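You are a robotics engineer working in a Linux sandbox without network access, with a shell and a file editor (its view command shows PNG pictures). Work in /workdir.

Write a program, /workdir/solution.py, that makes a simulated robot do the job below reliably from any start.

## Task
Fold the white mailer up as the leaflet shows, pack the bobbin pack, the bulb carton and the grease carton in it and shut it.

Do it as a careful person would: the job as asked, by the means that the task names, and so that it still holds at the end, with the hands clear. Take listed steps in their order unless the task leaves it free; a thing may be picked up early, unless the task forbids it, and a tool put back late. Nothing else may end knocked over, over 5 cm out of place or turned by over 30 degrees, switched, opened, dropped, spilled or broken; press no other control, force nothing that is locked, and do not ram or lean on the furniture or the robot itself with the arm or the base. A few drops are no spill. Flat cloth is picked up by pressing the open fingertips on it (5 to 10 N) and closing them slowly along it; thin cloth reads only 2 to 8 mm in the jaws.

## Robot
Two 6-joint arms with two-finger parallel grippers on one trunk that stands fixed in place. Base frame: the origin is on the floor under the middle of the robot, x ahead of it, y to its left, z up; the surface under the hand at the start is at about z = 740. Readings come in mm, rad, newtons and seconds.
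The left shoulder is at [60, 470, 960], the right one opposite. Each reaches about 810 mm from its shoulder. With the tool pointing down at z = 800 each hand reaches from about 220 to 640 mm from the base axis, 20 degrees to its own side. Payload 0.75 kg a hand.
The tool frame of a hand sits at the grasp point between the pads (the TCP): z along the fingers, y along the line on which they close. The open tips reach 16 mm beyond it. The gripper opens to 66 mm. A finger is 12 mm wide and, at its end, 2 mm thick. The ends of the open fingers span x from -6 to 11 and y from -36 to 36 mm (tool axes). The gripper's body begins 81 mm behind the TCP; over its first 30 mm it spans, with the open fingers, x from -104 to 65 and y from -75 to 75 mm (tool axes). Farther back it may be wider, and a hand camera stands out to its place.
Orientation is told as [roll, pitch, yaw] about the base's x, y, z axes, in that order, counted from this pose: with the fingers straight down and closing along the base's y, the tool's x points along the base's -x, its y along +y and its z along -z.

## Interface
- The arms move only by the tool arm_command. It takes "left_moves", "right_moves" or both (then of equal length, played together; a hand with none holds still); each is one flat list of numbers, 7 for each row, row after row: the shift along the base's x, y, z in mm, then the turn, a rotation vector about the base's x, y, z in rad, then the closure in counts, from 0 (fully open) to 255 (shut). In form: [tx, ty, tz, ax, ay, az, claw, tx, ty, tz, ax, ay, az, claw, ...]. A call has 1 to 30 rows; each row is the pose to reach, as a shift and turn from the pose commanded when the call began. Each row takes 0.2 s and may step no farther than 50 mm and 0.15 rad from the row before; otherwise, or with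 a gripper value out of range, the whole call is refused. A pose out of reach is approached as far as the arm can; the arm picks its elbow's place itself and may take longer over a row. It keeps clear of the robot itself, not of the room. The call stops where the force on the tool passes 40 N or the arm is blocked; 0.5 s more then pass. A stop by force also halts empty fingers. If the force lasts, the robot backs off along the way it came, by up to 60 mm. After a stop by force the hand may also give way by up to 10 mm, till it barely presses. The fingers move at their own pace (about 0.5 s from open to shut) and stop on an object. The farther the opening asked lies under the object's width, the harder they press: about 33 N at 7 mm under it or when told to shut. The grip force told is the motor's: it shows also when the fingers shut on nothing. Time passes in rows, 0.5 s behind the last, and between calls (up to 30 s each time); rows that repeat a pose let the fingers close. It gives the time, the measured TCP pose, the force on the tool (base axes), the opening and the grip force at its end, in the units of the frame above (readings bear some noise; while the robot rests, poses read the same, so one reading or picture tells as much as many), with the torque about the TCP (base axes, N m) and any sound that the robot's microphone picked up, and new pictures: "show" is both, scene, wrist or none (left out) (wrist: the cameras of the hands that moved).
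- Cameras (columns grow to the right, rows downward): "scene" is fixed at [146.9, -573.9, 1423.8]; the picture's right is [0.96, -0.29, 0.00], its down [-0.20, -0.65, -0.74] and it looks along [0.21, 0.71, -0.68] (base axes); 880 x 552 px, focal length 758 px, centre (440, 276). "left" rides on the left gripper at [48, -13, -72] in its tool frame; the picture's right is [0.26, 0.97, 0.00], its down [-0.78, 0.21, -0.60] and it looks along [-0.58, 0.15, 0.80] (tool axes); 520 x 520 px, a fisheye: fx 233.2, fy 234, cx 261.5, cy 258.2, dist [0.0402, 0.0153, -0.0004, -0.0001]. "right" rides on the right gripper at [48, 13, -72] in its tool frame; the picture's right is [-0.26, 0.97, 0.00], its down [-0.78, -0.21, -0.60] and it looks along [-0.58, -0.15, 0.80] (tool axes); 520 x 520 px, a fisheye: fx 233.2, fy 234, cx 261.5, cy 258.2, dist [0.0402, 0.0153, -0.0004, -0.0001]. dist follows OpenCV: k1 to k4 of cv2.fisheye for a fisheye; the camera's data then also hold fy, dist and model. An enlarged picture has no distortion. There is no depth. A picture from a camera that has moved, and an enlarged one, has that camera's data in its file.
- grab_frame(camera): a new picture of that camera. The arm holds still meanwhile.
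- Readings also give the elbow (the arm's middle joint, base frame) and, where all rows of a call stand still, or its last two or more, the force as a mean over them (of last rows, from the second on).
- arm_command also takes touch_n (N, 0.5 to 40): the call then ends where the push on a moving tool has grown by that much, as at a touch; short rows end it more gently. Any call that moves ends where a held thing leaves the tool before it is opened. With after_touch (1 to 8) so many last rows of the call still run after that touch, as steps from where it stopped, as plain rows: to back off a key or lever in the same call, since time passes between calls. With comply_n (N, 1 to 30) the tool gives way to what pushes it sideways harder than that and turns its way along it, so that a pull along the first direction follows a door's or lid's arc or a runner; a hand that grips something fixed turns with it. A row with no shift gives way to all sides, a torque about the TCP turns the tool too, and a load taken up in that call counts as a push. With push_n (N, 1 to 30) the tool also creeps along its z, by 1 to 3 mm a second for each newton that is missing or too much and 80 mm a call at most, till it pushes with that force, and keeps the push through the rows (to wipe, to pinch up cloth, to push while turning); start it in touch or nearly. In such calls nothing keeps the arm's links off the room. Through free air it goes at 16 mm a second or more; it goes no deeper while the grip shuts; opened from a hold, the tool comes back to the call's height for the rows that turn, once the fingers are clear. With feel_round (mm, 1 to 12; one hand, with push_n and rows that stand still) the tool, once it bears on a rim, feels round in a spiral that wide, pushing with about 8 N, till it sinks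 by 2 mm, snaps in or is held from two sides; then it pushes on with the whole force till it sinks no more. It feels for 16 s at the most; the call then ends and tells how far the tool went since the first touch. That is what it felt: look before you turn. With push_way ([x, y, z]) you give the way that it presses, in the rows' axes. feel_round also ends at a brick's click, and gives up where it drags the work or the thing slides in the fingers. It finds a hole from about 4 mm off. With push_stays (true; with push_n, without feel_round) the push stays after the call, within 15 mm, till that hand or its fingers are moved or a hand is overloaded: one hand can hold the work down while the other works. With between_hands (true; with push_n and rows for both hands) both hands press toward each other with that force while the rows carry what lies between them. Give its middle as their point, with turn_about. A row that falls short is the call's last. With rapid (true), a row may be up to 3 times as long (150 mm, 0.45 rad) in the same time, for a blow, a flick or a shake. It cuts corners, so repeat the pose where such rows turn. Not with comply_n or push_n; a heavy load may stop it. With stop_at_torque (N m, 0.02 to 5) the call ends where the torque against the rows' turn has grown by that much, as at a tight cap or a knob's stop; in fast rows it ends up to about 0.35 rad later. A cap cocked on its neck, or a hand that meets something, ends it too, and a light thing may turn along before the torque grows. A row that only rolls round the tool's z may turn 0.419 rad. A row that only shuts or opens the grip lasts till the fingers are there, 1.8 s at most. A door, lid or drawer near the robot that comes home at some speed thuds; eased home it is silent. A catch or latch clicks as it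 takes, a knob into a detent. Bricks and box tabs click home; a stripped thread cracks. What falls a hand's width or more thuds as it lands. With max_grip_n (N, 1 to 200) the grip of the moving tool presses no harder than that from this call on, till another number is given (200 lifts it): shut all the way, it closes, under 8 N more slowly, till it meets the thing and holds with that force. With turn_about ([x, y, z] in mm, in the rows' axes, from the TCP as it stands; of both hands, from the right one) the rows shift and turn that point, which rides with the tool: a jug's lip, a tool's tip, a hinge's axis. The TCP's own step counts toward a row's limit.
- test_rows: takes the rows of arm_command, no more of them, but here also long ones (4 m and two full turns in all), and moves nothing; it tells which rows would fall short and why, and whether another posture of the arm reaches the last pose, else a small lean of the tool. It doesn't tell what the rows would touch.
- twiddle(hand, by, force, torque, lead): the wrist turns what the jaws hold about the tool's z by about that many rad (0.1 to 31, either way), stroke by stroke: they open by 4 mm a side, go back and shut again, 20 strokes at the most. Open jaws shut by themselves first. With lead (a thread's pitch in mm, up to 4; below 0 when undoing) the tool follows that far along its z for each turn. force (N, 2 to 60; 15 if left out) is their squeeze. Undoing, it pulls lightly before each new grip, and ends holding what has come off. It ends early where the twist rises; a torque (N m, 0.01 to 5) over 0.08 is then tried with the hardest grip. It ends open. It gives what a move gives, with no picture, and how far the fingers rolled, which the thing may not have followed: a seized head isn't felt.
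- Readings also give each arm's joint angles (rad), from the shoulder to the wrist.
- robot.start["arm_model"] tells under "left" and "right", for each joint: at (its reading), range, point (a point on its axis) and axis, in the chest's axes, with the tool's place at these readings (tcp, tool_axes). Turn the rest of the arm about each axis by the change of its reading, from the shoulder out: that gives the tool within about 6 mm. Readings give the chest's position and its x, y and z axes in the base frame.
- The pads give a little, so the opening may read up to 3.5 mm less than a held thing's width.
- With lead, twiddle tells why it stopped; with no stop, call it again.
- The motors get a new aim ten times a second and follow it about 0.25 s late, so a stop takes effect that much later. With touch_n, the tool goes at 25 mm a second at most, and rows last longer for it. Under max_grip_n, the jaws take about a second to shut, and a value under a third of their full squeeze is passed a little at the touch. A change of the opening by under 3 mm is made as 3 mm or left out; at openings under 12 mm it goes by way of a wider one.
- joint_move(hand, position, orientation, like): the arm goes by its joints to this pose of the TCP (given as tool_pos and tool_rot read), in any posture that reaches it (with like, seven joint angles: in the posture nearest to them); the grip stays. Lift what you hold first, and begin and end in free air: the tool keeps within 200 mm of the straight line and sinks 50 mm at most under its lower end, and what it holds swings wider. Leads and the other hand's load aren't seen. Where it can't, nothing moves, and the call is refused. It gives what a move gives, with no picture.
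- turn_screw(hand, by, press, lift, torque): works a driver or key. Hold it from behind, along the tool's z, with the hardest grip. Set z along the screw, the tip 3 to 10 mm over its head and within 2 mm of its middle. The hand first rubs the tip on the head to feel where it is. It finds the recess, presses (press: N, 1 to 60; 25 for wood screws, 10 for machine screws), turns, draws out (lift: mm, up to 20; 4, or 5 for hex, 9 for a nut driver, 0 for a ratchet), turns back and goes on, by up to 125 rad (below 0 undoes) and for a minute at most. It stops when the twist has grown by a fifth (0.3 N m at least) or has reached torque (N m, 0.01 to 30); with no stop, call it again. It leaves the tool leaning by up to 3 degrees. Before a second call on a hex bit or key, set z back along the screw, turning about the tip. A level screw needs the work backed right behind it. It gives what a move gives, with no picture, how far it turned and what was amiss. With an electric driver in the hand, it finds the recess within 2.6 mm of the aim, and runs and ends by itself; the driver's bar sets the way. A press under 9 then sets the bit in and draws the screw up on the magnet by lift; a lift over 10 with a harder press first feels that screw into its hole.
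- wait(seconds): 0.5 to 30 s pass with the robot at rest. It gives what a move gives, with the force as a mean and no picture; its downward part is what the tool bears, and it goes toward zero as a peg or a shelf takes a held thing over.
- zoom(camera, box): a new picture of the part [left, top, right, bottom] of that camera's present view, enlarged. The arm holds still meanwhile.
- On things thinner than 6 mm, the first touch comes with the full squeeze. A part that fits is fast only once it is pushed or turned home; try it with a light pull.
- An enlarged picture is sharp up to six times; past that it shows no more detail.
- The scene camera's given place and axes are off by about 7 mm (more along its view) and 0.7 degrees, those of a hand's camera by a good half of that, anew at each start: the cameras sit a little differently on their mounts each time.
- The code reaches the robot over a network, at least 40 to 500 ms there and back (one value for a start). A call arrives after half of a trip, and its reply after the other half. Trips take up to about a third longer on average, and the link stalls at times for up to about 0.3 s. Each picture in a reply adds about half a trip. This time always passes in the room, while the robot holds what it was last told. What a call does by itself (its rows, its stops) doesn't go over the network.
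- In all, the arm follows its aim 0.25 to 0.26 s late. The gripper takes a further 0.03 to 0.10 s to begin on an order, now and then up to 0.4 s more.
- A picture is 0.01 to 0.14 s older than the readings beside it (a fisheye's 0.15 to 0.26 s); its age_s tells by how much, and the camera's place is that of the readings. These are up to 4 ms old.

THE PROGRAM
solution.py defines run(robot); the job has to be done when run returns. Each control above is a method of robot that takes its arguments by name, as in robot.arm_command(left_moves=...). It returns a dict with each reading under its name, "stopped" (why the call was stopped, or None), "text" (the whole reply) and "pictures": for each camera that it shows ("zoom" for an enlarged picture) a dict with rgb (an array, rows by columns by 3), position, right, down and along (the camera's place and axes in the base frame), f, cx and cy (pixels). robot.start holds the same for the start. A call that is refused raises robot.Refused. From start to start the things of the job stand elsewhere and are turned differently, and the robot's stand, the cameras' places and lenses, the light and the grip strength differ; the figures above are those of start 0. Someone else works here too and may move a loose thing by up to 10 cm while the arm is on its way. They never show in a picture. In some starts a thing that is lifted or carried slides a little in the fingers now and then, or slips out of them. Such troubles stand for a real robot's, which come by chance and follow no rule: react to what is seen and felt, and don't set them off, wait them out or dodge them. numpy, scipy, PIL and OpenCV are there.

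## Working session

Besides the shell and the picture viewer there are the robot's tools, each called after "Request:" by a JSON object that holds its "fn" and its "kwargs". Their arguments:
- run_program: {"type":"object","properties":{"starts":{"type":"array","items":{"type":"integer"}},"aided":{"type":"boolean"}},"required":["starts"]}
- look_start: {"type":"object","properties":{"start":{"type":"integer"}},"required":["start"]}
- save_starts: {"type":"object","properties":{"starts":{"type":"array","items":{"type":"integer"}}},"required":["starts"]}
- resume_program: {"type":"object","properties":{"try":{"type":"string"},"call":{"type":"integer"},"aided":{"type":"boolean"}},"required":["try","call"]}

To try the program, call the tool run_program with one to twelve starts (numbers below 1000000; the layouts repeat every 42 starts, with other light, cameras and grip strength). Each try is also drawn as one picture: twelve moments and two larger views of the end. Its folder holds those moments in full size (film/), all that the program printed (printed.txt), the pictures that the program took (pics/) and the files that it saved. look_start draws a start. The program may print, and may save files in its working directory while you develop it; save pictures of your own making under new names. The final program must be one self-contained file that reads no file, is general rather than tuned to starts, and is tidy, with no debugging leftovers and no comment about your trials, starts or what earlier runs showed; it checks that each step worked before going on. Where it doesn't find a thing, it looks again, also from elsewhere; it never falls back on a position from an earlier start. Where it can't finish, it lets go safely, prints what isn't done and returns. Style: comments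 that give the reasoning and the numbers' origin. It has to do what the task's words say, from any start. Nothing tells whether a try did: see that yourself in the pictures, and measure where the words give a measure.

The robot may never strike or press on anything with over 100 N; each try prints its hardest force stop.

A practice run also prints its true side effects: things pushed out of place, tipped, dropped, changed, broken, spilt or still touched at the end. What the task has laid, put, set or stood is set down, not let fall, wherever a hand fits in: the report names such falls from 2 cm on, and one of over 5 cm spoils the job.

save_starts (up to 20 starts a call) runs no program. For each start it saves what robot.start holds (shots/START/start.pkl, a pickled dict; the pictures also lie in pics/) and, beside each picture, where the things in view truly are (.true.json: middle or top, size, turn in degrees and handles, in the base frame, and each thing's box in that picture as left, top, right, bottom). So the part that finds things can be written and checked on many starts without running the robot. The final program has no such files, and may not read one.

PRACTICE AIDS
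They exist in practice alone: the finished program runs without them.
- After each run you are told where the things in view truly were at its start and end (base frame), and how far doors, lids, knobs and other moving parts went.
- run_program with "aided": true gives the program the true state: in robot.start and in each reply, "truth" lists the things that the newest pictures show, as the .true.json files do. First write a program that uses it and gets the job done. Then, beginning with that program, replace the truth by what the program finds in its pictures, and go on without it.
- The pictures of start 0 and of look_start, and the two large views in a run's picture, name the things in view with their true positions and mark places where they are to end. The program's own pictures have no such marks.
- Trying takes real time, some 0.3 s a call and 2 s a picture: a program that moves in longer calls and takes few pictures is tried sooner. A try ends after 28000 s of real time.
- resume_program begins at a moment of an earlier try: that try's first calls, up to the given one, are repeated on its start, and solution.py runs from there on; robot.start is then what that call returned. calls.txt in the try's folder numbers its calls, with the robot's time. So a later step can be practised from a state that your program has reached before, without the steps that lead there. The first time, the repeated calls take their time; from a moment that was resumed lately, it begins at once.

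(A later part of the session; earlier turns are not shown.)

```bash
cd /workdir; ls; cat src/p7_job.py
```

```text
b.sh
c.sh
dev
lf.sh
lg.sh
pics
runs
shots
solution.py
src
start0
tmp


# ---------------------------------------------------------------- the job

# Each step needs the hands at set angles to the card, and these six-joint arms have those only over a small patch.
# So the mailer is brought to a site (x, y, yaw) for each step, worked out from the arm model: there the step's
# strokes keep clear of the joints' ends, of a straight wrist and of the robot's own plate.
EARS_SITE = vec(383, 107, -90)
WALL_SITES = {RIGHT: vec(371, 109, -90), LEFT: vec(385, 60, -85)}
PACKING_SITES = [vec(362, 58, -56), vec(345, 75, -45), vec(385, 45, -70), vec(360, 20, -90), vec(380, 120, -90)]
ASIDE_SITES = [vec(385, 200, -90), vec(345, 10, -90), vec(345, 280, -90)]       # out of a carton's way
LID_SITE = vec(380, 15, -86)
HANDOVER_SITE = vec(375, 105, -90)       # both hands reach the front wall

# A crease keeps about 0.6 of the angle that it was bent to, and more the longer it was held there. So every fold is
# overbent as far as the neighbouring panels allow, and held for some seconds.
# A stroke is a list of rows for posed(). The fingertips follow the panel's arc round its crease, as the blank's
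# outline gives it; the leans keep the hand's body off the table and off the panels that already stand.
FRONT_STROKE = [(35, -101, 10, -90, 9, 0, 30), (35, -87, 8, -90, 9, 0, 30), (35, -76, 21, -90, 9, 0, 30),
                (35, -64, 32, -90, 9, 0, 30), (35, -52, 39, -101, 10, 0, 30), (35, -40, 44, -110, 12, 0, 30),
                (35, -27, 44, -116, 13, 0, 30), (35, -17, 40, -121, 15, 0, 30), (35, -9, 34, -125, 17, 0, 30),
                (35, -3, 24, -125, 17, 0, 30)]
EAR_STROKES = {
    ("back ear", LEFT): [(114, 86, 10, 0, 40, -24, 0), (116, 73, 10, 0, 40, -24, 0), (117, 49, 14, -15, 40, -39, 0),
                         (103, 29, 18, -15, 40, -39, 0), (83, 21, 20, -15, 50, -63, 0), (68, 23, 20, -15, 50, -63, 0),
                         (54, 31, 19, -25, 50, -73, 0)],
    ("front ear", LEFT): [(114, -82, 11, -20, 40, -129, 0), (114, -68, 11, -20, 40, -129, 0),
                          (112, -43, 13, -20, 40, -129, 0), (101, -28, 15, -20, 40, -129, 0),
                          (85, -21, 17, -15, 40, -124, 0), (70, -22, 17, -15, 40, -124, 0),
                          (55, -30, 17, -15, 40, -124, 0)],
    ("back ear", RIGHT): [(119, 84, 11, 13, 38, -20, 0), (121, 67, 12, 13, 38, -20, 0), (120, 46, 14, 6, 38, -16, 0),
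                          (106, 26, 19, -1, 40, -12, 0), (86, 19, 21, -7, 44, -16, 0), (66, 22, 21, -11, 50, -24, 0),
                          (52, 30, 19, -14, 54, -30, 0)],
    ("front ear", RIGHT): [(106, -62, 13, -60, 8, 30, 46), (106, -46, 13, -60, 8, 30, 30),
                           (100, -30, 16, -45, 8, 45, 30), (85, -19, 18, -30, 9, 60, 30),
                           (68, -18, 19, -15, 10, 75, 30), (54, -23, 19, 0, 12, 88, 30), (39, -31, 19, 20, 16, 92, 30)],
}
# Under the side panels' free end, up and over the ears, and down inside, ending with a finger on either face.
WALL_STROKE = [(208, -15, 32, 6, 46, 0, 0), (175, -15, 38, 6, 46, 0, 0), (152, -15, 52, 7, 42, 10, 0),
               (135, -18, 64, 6, 33, 35, 0), (135, -29, 62, 0, 22, 70, 58), (110, -20, 62, -11, 15, 90, 58),
               (94, -20, 53, -23, 15, 90, 58), (66, -20, 48, -40, 15, 90, 45), (67, -20, 39, -51, 14, 90, 42),
               (69, -20, 25, -70, 12, 90, 35), (72, -20, 12, -90, 11, 90, 30)]
# Rows for back_push(): the wall's angle, x and radius of the fingertips, and slant, rise and roll of the hand.
# The first stroke reaches in under the low lid from the side; the second stays behind the wall till it lies far over.
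BACK_LIFT = [(36, -69, 70, 52, 37, 242), (55, -69, 67, 55, 30, 246), (75, -69, 60, 54, 24, 249),
             (90, -69, 54, 49, 23, 250), (130, -69, 38, 38, 33, 251)]
BACK_PRESS = [(45, -65, 45, 52, 42, 238), (62, -65, 50, 47, 33, 240), (75, -50, 54, 38, 25, 255),
              (85, 0, 55, 30, 20, 260), (95, 25, 54, 30, 24, 255), (110, 25, 53, 24, 40, 250),
              (125, 20, 52, 20, 50, 250), (160, 5, 46, 18, 72, 265)]
STEADY = leaning(5, 31, 185)     # the right hand on the right side panel, leaning away from the left hand's work

# x of each carton's place and the hand's tilt there. The first two go to the sides, 10 mm clear of where the lid's
# wings come down (x = 72); that leaves the third 10 mm on either side, and what its fingers nudge moves outward.
SLOTS = {"bobbin pack": (-35, 10), "bulb carton": (44, -10), "grease carton": (10, 0)}
OPEN_BOX = {name: 90 for name in HINGES if name not in ("lid", "flap", ("wing", LEFT), ("wing", RIGHT))}
LOCKED = {"outer": 90, "top": 87, "inner": 93, "front ear": 90, "back ear": 90}      # a side whose tabs are home
# From PANELS: a wing's span, and the lid's crease and length with the back wall upright.
WING_SPAN, LID_HINGE, LID_LENGTH = 43.4, vec(0, 54, 54.5), 104.5
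WING_RISE = 38                   # fingers that come down at this angle take a wing with the hand clear of the table
# Pinches on the flap (x, distance from its crease, lean): one over the far half and near the crease, to hold the lid
# against a push on the far wing; one at the near end and flat, which leaves room to bend the flap toward the lid.
FIRM, SLIM = (-22, 22, 45), (46, 32, 68)


def wing_finger(radius, angle, up=0, spread=66, gap=0):
    """The outer of two fingers `spread` apart on a circle round the flat lid's left wing crease."""
    rot = leaning(180, 9, -90)
    return vec(-72.3 - radius * cos(angle), 165, radius * sin(angle) + up) - across(rot, -X) * spread / 2, rot, gap


def wing_pinch(back, gap=0):
    """The pinch on the upright left wing, with lid and back wall swung up so far."""
    rise = np.interp(back, (0, 45, 80, 100), (90, 125, 135, 138))        # the wing may turn in the pinch
    tip = vec(-72.3, 54, CARD / 2) + 114 * spoke(back) + 16.5 * spoke(back + 90)
    return tip, pointing(-spoke(rise), spoke(rise + 90)), gap


def back_push(table, angle, force=0):
    """Shut fingertips behind the back wall; the hand slants so that lid, wings and table stay clear of it."""
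    angles, *columns = zip(*table)
    x, radius, slant, rise, roll = (np.interp(angle, angles, column) for column in columns)
    tip = vec(x, 54, CARD / 2) + radius * spoke(angle) + 4 * spoke(angle - 90)
    return tip, pointing(sin(slant) * X - cos(slant) * spoke(rise), X) @ about(Z, roll), 0, force * spoke(angle + 100)


def wing_hold(side, wing, back, gap=0):
    """The pinch on a wing of the raised lid, with wing and back wall folded so far."""
    out, tipped = vec(side * cos(wing), -sin(wing), 0), about(X, back - 90)
    tip = vec(side * 72.3, 0, 112) + 16 * out
    return 54 * Y + tipped @ tip, tipped @ pointing(-out * cos(WING_RISE) - Z * sin(WING_RISE), Z), gap


def slot_goal(box, carton, up):
    """The held carton so far above its place in the box; at the side walls the hand tilts away from them."""
    x, tilt = SLOTS[carton.name]
    height = CARD + carton.size[2] - BITE + abs(sin(tilt)) * carton.size[0] / 2 + 1      # its low edge 1 mm up
    return box.goal(vec(x + 0.008 * tilt * up, 4, height + up), about(Y, tilt) @ leaning(-90, PACKING_LEAN, 90), 0)


def crest(side, grip, gap=0, lid=0, flap=0, push=0):
    """The pinch on the tuck flap, from one side, with lid and flap folded so far."""
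    x, radius, lean = grip
    crease, folded = LID_HINGE + LID_LENGTH * spoke(90 + lid), about(X, lid + flap)
    rot = folded @ pointing(-vec(side * sin(lean), 0, cos(lean)), Z)
    return crease + folded @ (side * x, 0, radius), rot, gap, -push * Z


def wing_push(side, angle, force=0):
    """One finger behind an upright lid's wing; the gap narrows so that the other finger misses the lid."""
    azimuth = np.interp(angle, (0, 120), (28, 0))
    rot = pointing(-vec(side * cos(azimuth) * cos(25), sin(azimuth) * cos(25), sin(25)), Z)
    along, normal = vec(side * cos(angle), -sin(angle), 0), vec(side * sin(angle), cos(angle), 0)
    tip = vec(side * 72.3, 54, 107) + np.interp(angle, (0, 70), (30, 33)) * along + 1.5 * normal
    gap = min(46, 55.5 - tip[1] + np.interp(angle, (100, 135), (12, 0))) if angle > 60 else 46
    push = -force * np.interp(angle, (-10, 10, 110, 140), (0, 1, 1, 0)) * normal
    return tip + gap / 2 * across(rot, Y), rot, gap, push


def straddle(lid, flap, force=0):
    """One finger on the lid and one on the flap, astride their crease."""
    crease = LID_HINGE - 12 * X + LID_LENGTH * spoke(90 + lid)
    on_lid = crease - 18 * spoke(90 + lid) + 1.5 * spoke(lid)
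    on_flap = crease + 27 * spoke(90 + lid + flap) + 1.5 * spoke(lid + flap)
    rot = pointing(np.cross(unit(on_lid - on_flap), X) - np.tan(np.radians(10)) * X, X)
    return (on_lid + on_flap) / 2, rot, np.linalg.norm(on_lid - on_flap), force * spoke(lid + flap + 180)


def backstop(y, force=0):
    """Shut fingertips behind the back wall, so that a push on the flap does not slide the box."""
    return vec(-12, y, 42), leaning(146, 61, 235), 0, -force * Y


def lid_press(lid, gap=46, lean=-12, force=0):
    """The back finger on the lid, 20 mm from the flap's crease."""
    rot = pointing(-vec(0.18, -np.tan(np.radians(lean)), 1), X)
    tip = LID_HINGE - 10 * X + (LID_LENGTH - 20) * spoke(90 + lid) + 1.5 * spoke(lid)
    return tip - gap / 2 * across(rot, Y), rot, gap, -force * Z


class Job(Hands):
    """The leaflet's steps. Each starts from what the model shows, so each can be done again."""

    def __init__(self, robot):
        super().__init__(robot)
        self.locked, self.laid_out = [], False

    def insist(self, step, *args, loose=(), tries=4):
        """Do a step; if it goes wrong, get clear, look and redo it. `loose` names the creases that it bends."""
        self.sure = {name: angle for name, angle in self.sure.items() if name not in loose}
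        for attempt in range(tries):
            try:
                if attempt:
                    self.get_clear()
                if attempt and self.sittings:
                    self.review(dict.fromkeys(loose, 15))
                if attempt and self.laid_out and len(self.locked) < 2:
                    self.clear_ground()
                return step(*args)
            except Unfinished as trouble:
                if attempt == tries - 1:
                    raise
                print(f"Trying again: {trouble}.")

    def review(self, loose):
        """While its lid hangs out behind, the blank can tip over onto it; if it is not found lying, press it back."""
        try:
            super().review(loose)
        except Unfinished:
            if not 15 < self.box.folds["back"] < 55:
                raise
            above = (vec(126, 0, 90), STEADY, 66)
            self.fly("right", above)
            self.go("right", raised(above, -84), pace=5, touching=True)
            self.unhold("right", 60)
            super().review(loose)

    # ------------------------------------------------------------ making room

    def lay_out(self):
        """Choose where the walls are raised, clear the cartons from there and bring the blank to the first place."""
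        # Each site is as near as the arms allow, but with the panel that is pressed down well on the table.
        self.back_site = vec(max(315, self.table.front + 45), 120, -86)
        self.front_site = vec(max(398, self.table.front + 120), 118, -93)
        self.wing_site = vec(self.back_site[0], 115, -88)
        while self.table.before_leaflet(self.box.at(self.wing_site).outline()).min() < 16:
            self.wing_site[0] -= 2
        self.box = self.box.at(self.box.site - (0, 0, 360 * np.round((self.box.site[2] + 90) / 360)))
        self.clear_ground()
        self.centre_blank()
        self.box = Mailer(*self.box.site)
        self.sittings.append((self.box, []))         # calibrate once more, where the fine work is done
        self.portray()
        self.find_cartons(CARTONS)
        self.clear_ground()
        self.laid_out = True

    def clear_ground(self):
        """Move the cartons that lie in the way of the folding, the worst first."""
        def handy(carton):
            return self.packer(carton, Mailer(*PACKING_SITES[0], OPEN_BOX))[0] > 2

        for _ in range(10):
            free = self.free_ground()
            rooms = sorted((free(carton.cloud()).min(), name) for name, carton in self.cartons.items())
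            crowding = [name for room, name in rooms if room < -6]
            plans = chain((self.plan_shift(name, free, handy, self.box) for name in crowding),
                          (self.plan_haul(name, self.box) for name in crowding))
            plan = next(filter(None, plans), None)
            if not plan:
                return
            plan()

    def centre_blank(self):
        """Slide the flat blank to the first site, by the middle of one of its four side panels."""
        self.withdraw("right")
        holds = [((x, 0), leaning(0, 0, camera)) for x in (-110, 110, -168, 168)
                 for camera in (0, 180, 25, -25, 155, 205)]
        self.drag("left", holds, self.wing_site)

    def free_ground(self):
        """A function: how far points lie from the ground that the blank and the hands will sweep."""
        sites = [*self.route(self.wing_site), *np.linspace(self.wing_site, self.front_site, 5)]
        swept = cKDTree(np.vstack([self.box.at(site).cloud()[::2] for site in sites]))
        near, far = self.wing_site[0], self.front_site[0]

        def free(points):
            # The hands reach round the front wall and its ears; the strip that they need narrows toward both ends.
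            beyond = np.maximum(near - points[..., 0], points[..., 0] - far)
            edge = 110 - np.interp(beyond, (65, 85, 115, 135), (212, 165, 165, 132))
            beside = np.maximum(edge - points[..., 1], points[..., 0] - far - 215)
            return np.minimum(swept.query(points, distance_upper_bound=100)[0] - 14, beside)
        return free

    # ------------------------------------------------------------ back wall, front wall and ears

    def steady(self, force, spot=(126, 0), favour=None):
        """Pin the blank with the right hand; the table's friction then takes 0.4 of that force from a stroke."""
        return self.hold("right", spot, STEADY, force, favour)

    def slide(self, site):
        """Slide the blank by the panel that the right hand pins."""
        self.drag("right", [((124, 0), STEADY)], site)

    def nip_wing(self):
        """Raise the left wing by the friction of a fingertip that bears on its cut edge."""
        arm = self.arms["left"]

        def height():
            return (self.at("left") + across(self.axes("left"), -X) * arm.width / 2)[2]

        outside = WING_SPAN + 6
        self.go("left", wing_finger(outside, 0, 14, 66, 66))
        self.settle("left", wing_finger(outside, 0, 9, 66, 66))
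        heights = []
        for up in range(0, -19, -3):          # down till the table stops the finger
            self.go("left", wing_finger(outside, 0, up, 66, 66), pace=3, touching=True)
< truncated lines 270-464 >
...nd, other = hand_of(side), hand_of(-side)
        stroke = [posed(row, side) for row in WALL_STROKE]
        self.carry(WALL_SITES[side], 8)
        self.fly(hand, posed((235, -15, 90, *WALL_STROKE[0][3:]), side))
        self.see(hand)
        self.bear(self.handle(up=12, roll=12))
        self.go(hand, posed((225, -15, 60, *WALL_STROKE[0][3:]), side), stroke[0])
        self.go(hand, stroke[1], pace=5, touching=True)
        self.rig.move(**{hand: [self.box.goal(*stroke[2])] * 2,
                         other: [self.box.goal(*self.handle(up=2)), self.box.goal(*self.handle(push=12))]},
                      pace=5, touching=True)
        if not self.has_card(other) or self.at(other)[2] > self.handle()[0][2] + 6:
            raise Unfinished("the front wall has slid in the fingers")
        self.go(hand, *stroke[3:6], pace=6, touching=True)
        self.go(hand, *stroke[6:], pace=6, touching=True)
        self.expect({("outer", side): 90, ("top", side): 88, ("inner", side): 92})

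    def lock_wall(self, side):
        """Squeeze the rolled wall together and push it down, till the inner wall's tabs click into their slots."""
        hand, arm, clicks = hand_of(side), self.arms[hand_of(side)], self.rig.clicks
        for height in (12, 16, 19, 22, 25):      # higher, if a fingertip has caught the bottom or a tab
            pinch = posed((80, -20, height, -90, 11, 90, 0), side)
            self.go(hand, *[pinch] * 4, touching=True, max_grip_n=15)
            if arm.width < 11:
                break
        if arm.width < 6.5:                      # outer wall, ear and inner wall read 8 to 9 mm
            raise Unfinished("the side wall has not rolled over its ears")
        tip, rot = self.at(hand), pinch[1]
        for force, grip in ((5, 15), (15, 15), (25, 15), (31, 15), (18, 8)):     # box tabs need up to 30 N
            if self.rig.clicks == clicks and self.at(hand)[2] > tip[2] - 2.5:
                self.go(hand, *[(tip, rot, 0, -force * Z)] * 4, touching=True, max_grip_n=grip)
        self.go(hand, (tip, rot, 0), touching=True)
        self.go(hand, (tip, rot, 30), (tip, rot, 30), backed((tip, rot, 30), 60), pace=10, max_grip_n=200)
        top = posed((76, -18, 57, 0, 0, 50, 0), side)        # a press right over the inner wall seats the tabs
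        self.go(hand, raised(top, 25), raised(top, 9))
        self.settle(hand, raised(top, 9), within=1.5)
        self.go(hand, (*top, -25 * Z), touching=True)
        self.go(hand, top, raised(top, 20), moved(top, (0, -25, 40)))       # away from the lid, to have room to turn
        if self.rig.clicks == clicks:
            self.expect({("outer", side): 50, ("top", side): 37, ("inner", side): 68})
            raise Unfinished("the side wall's tabs have not clicked")
        self.locked.append(side)
        self.sure.update({(part, side): angle for part, angle in LOCKED.items()})
        if len(self.locked) == 2:
            self.sure.update({"front": 89.5, "back": 90, "lid": 0, "flap": 0, ("wing", LEFT): 0, ("wing", RIGHT): 0})

    def side_wall(self, side):
        """Make one side wall with that side's hand, while the other holds the box by its front wall."""
        if side in self.locked:
            return
        self.withdraw(hand_of(side))
        self.grab(-side)
        for name in (("back ear", side), ("front ear", side)):       # an ear that has crept out would jam the wall
            if self.box.folds[name] < 75 and self.box.folds["outer", side] < 15:
                self.carry(EARS_SITE)
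                self.ear(name)
        self.square_lid(side)
        self.roll_wall(side)
        self.lock_wall(side)
        if side == LEFT:
            self.withdraw("left")
            self.carry(PACKING_SITES[0])
        self.let_go()

    # ------------------------------------------------------------ packing

    def move_box(self, site):
        """Carry the box by its front wall; where neither hand can go the whole way, each takes a part."""
        rooms = {side: self.gauge(hand_of(side), ["mailer", "partner"]) for side in (RIGHT, LEFT)}

        def ease(side, end):
            goals = [self.box.at(at).goal(*posed(HANDLE, side)) for at in np.linspace(self.box.site, end, 4)]
            return min(10, self.ease(hand_of(side), goals, rooms[side]))

        for end in [site] if max(ease(side, site) for side in rooms) > 3 else [HANDOVER_SITE, site]:
            if np.abs((self.box.site - end) / (8, 10, 3)).max() > 1:
                side = max(rooms, key=lambda side: ease(side, end))
                self.withdraw(hand_of(-side))
                self.grab(side)
                self.carry(end, 3)
                self.let_go()

    def packer(self, carton, box):
        """The room, hand and grasp with which a carton is best taken to its slot in a box."""
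        options = []
        for hand in HANDS[::-1]:
            room = self.gauge(hand, [carton.name, "partner"], mailer=box)
            reach = self.ease(hand, [slot_goal(box, carton, up) for up in (0, 80)], lambda q, gap: 99)
            options += [(min(3, reach, self.grasp_ease(hand, carton, grasp, room)), hand, grasp)
                        for grasp in ((PACKING_LEAN, 1, 1), (PACKING_LEAN, -1, 1))]
        return max(options, key=lambda option: option[0])

    def make_way(self, name):
        """Move the box, or else the carton, so that a hand can take the one to the other."""
        others = cKDTree(np.vstack([carton.cloud() for carton in self.cartons.values()]))

        def passable(site):
            way = [self.low_outline(self.box.at(between)) for between in np.linspace(self.box.site, site, 6)[1:]]
            return self.table.margin(way[-1]).min() > 0 and others.query(np.vstack(way))[0].min() > 8

        for site in filter(passable, PACKING_SITES):
            if self.packer(self.cartons[name], self.box.at(site))[0] > 1:
                return self.move_box(site)
        packing = self.box.at(PACKING_SITES[0])
        for site in [self.box.site, *filter(passable, ASIDE_SITES)]:
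            box = self.box.at(site)
            near = cKDTree(np.vstack([packing.cloud(), box.cloud()])[:, :2])
            reach = np.linalg.norm(vec(*self.cartons[name][1:3]) - HANDY_SPOT)

            def free(points):
                nearer = max(reach, 150) - np.linalg.norm(points[..., :2] - HANDY_SPOT, axis=-1)
                return np.minimum(near.query(points[..., :2])[0] - 45, nearer)

            plan = (self.plan_shift(name, free, lambda there: self.packer(there, packing)[0] > 2, box)
                    or self.plan_haul(name, box))
            if plan:
                self.move_box(site)
                return plan()
        raise Unfinished(f"the {name} lies where no hand can take it")

    def pack(self, name):
        """Put a carton in the box, till a picture shows it there."""
        for attempt in range(10):
            ease, hand, grasp = self.packer(self.cartons[name], self.box)
            x, y, _ = self.box.local(self.cartons[name].world(0))
            # One that has fallen into another's place is taken up again, if the fingers have room for that.
            astray = len(self.cartons) > 1 and abs(x - SLOTS[name][0]) > 16 and ease > -1 and attempt < 4
            if abs(x) < 70 and abs(y) < 46 and not astray:
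                del self.cartons[name]
                return
            if ease < -1:
                self.make_way(name)
                continue
            self.give_way(hand)
            self.travel(hand, slot_goal(self.box, self.cartons[name], 80)._replace(gap=66))
            self.see(hand)
            if self.pick(hand, name, grasp):
                self.put(*(slot_goal(self.box, self.cartons[name], up) for up in (70, 0)))
                self.find_cartons([name], [self.rig.look(hand)])
        raise Unfinished(f"the {name} is not packed")

    # ------------------------------------------------------------ the lid

    def take_flap(self, side, grip):
        """Pinch the tuck flap as it stands, set it and the lid upright, and press the box down by it."""
        hand, folds = hand_of(side), self.box.folds
        self.fly(hand, backed(crest(side, grip, 48, folds["lid"], folds["flap"]), 60))
        self.see(*HANDS)
        lid, flap = self.box.folds["lid"], self.box.folds["flap"]
        opened = crest(side, grip, 48, lid, flap)
        self.go(hand, backed(opened, 45), opened, pace=10, max_grip_n=200)
        self.settle(hand, opened)
        self.go(hand, *[crest(side, grip, 0, lid, flap)] * 4, crest(side, grip, push=6), pace=8, touching=True)
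        if not self.has_card(hand):
            raise Unfinished("the tuck flap is not between the fingers")
        self.expect({"lid": 0, "flap": 0})

    def leave_flap(self, side, grip, lid=0, flap=0):
        hand, opened = hand_of(side), crest(side, grip, 30, lid, flap)
        self.go(hand, crest(side, grip, 0, lid, flap), touching=True)
        self.go(hand, opened, opened, backed(opened, 100), pace=12)

    def fold_wing(self, side):
        """Fold a wing nearly flat onto the lid, which the other hand holds by the flap; it springs back to square."""
        self.move_box(LID_SITE)
        hand, start, aside = hand_of(side), wing_push(side, -35), vec(side, 0, 0.3)
        self.fly(hand, moved(start, 80 * aside))
        self.take_flap(-side, FIRM)
        self.go(hand, moved(start, 50 * aside), start)
        self.see(hand)
        self.sweep({hand: [wing_push(side, angle, 4) for angle in np.linspace(-20, 146, 18)]})
        self.robot.wait(seconds=15)
        back = [wing_push(side, angle) for angle in np.linspace(146, 72, 7)]
        self.go(hand, *back, moved(back[-1], 100 * aside), pace=10)
        self.expect({("wing", side): 87})
        self.see(hand, loose={("wing", side): 12})
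        self.leave_flap(-side, FIRM)
        self.require(("wing", side), 76)         # from there on its slanting edge leads it in past the side wall

    def prefold(self):
        """Crease the flap, then lower the lid by it till the wings have entered the box."""
        if self.box.folds["lid"] < 12:
            self.move_box(LID_SITE)
        self.fly("left", (vec(-190, 90, 110), backstop(0)[1], 0))
        self.take_flap(RIGHT, SLIM)
        bend = [crest(RIGHT, SLIM, 0, 10 * t, 102 * t, 5) for t in np.linspace(0, 1, 11)]
        self.go("right", *bend, pace=6, touching=True)
        self.robot.wait(seconds=15)
        self.sweep({"right": [crest(RIGHT, SLIM, 0, 10 + 38 * t, 102 - 44 * t, 3) for t in np.linspace(0, 1, 9)]})
        self.robot.wait(seconds=10)
        self.go("right", *[crest(RIGHT, SLIM, 0, lid, 58) for lid in range(48, 27, -5)], pace=6, touching=True)
        self.leave_flap(RIGHT, SLIM, 28, 58)
        self.expect({"lid": 28, "flap": 58})
        self.see(*HANDS, loose={"lid": 10, "flap": 12})
        self.require("lid", 15)
        self.require("flap", 48)

    def tuck(self):
        """Lower the lid with one finger while the other curls the flap in behind the front wall."""
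        lid, flap = self.box.folds["lid"], self.box.folds["flap"]
        self.fly("left", (vec(-98, 87, 63), *backstop(0)[1:3]))
        self.go("left", backstop(67))
        self.settle("left", backstop(67))
        self.go("left", backstop(54), pace=3, touching=True)
        self.see(*HANDS)
        behind = self.at("left")[1]
        first = straddle(58, flap + 3)

        def lowering(angle):
            return moved(first, LID_LENGTH * (spoke(90 + angle) - spoke(90 + 58)))

        self.fly("right", moved(lowering(lid), (20, 0, 36)))
        self.see("right")
        self.go("right", raised(lowering(lid), 12))
        self.sweep({"right": [lowering(angle) for angle in np.linspace(lid, 58, 6)]})
        # Angles of lid and flap: with the lid at 57 degrees the flap's edge just swings over the front wall.
        marks = [(58, flap + 3), (57, 75), (57, 95), (57, 112), (58, 113), (65, 111), (73, 105)]
        path = [(*at, np.interp(at[1], (50, 110), (0, 5))) for a, b in zip(marks, marks[1:])
                for at in np.linspace(a, b, 4)[1:]]
        self.sweep({"right": [straddle(*at) for at in path], "left": [backstop(behind, at[2]) for at in path]}, pace=5)
        self.rig.move(left=self.box.goal(*backstop(behind)), right=self.box.goal(*lid_press(73, 36, 25)),
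                      pace=4, touching=True)
        self.go("left", backstop(behind + 5), (vec(-68, 75, 54), *backstop(0)[1:3]))
        self.go("right", lid_press(74, 46, 5), lid_press(75), pace=4, touching=True)

    def shut(self):
        """Tuck the flap in and press the lid home. Both the finger's height and a picture must show it level."""
        if self.box.folds["lid"] < 64:       # lower than that, only a flap that is inside holds it down
            if self.box.folds["flap"] < 48:
                self.prefold()
            self.tuck()
        else:
            self.fly("right", raised(lid_press(self.box.folds["lid"]), 30))
            self.see("right")
        for angle, force in ((80, 2), (85, 2), (90, 2), (91, 5), (91, 10), (91, 15)):
            self.go("right", lid_press(angle, force=force), pace=4, touching=True)
            short = self.at("right")[2] - lid_press(90)[0][2]
            if self.at("right")[2] - lid_press(angle)[0][2] > 12:        # something is in the way: don't crush it
                break
        else:
            self.robot.wait(seconds=20)      # the lid's crease sets
        lid = 90 - np.degrees(max(short, 0) / (LID_LENGTH - 20))
        self.go("right", lid_press(lid), raised(lid_press(lid), 50), pace=6)
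        self.expect({"lid": lid, "flap": 180 - lid})
        self.see(*HANDS, loose={"lid": 8})
        self.require("lid", 86)
        if lid < 86:
            raise Unfinished("the lid does not go down")

    def steps(self):
        """What is to be done, in order: its name, the method with its arguments, and the creases that it bends."""
        yield "finding the things", (self.survey,), []
        yield "laying the blank out", (self.lay_out,), []
        yield "starting the back wall", (self.start_back_wall,), [("wing", LEFT), "back"]
        yield "the front wall", (self.front_wall,), ["front"]
        yield "lifting the back wall", (self.lift_back_wall,), ["back"]
        yield "the back wall", (self.press_back_wall,), ["back"]
        for side in (LEFT, RIGHT):
            yield f"the {hand_of(side)} ears", (self.ears, side), [("back ear", side), ("front ear", side)]
        for side in (RIGHT, LEFT):
            yield f"the {hand_of(side)} side wall", (self.side_wall, side), [(part, side) for part in LOCKED]
        for name in SLOTS:
            yield f"packing the {name}", (self.pack, name), []
        for side in (RIGHT, LEFT):
            yield f"the lid's {hand_of(side)} wing", (self.fold_wing, side), [("wing", side)]
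        yield "creasing the tuck flap", (self.prefold,), ["lid", "flap"]
        yield "shutting the lid", (self.shut,), ["lid", "flap"]
```

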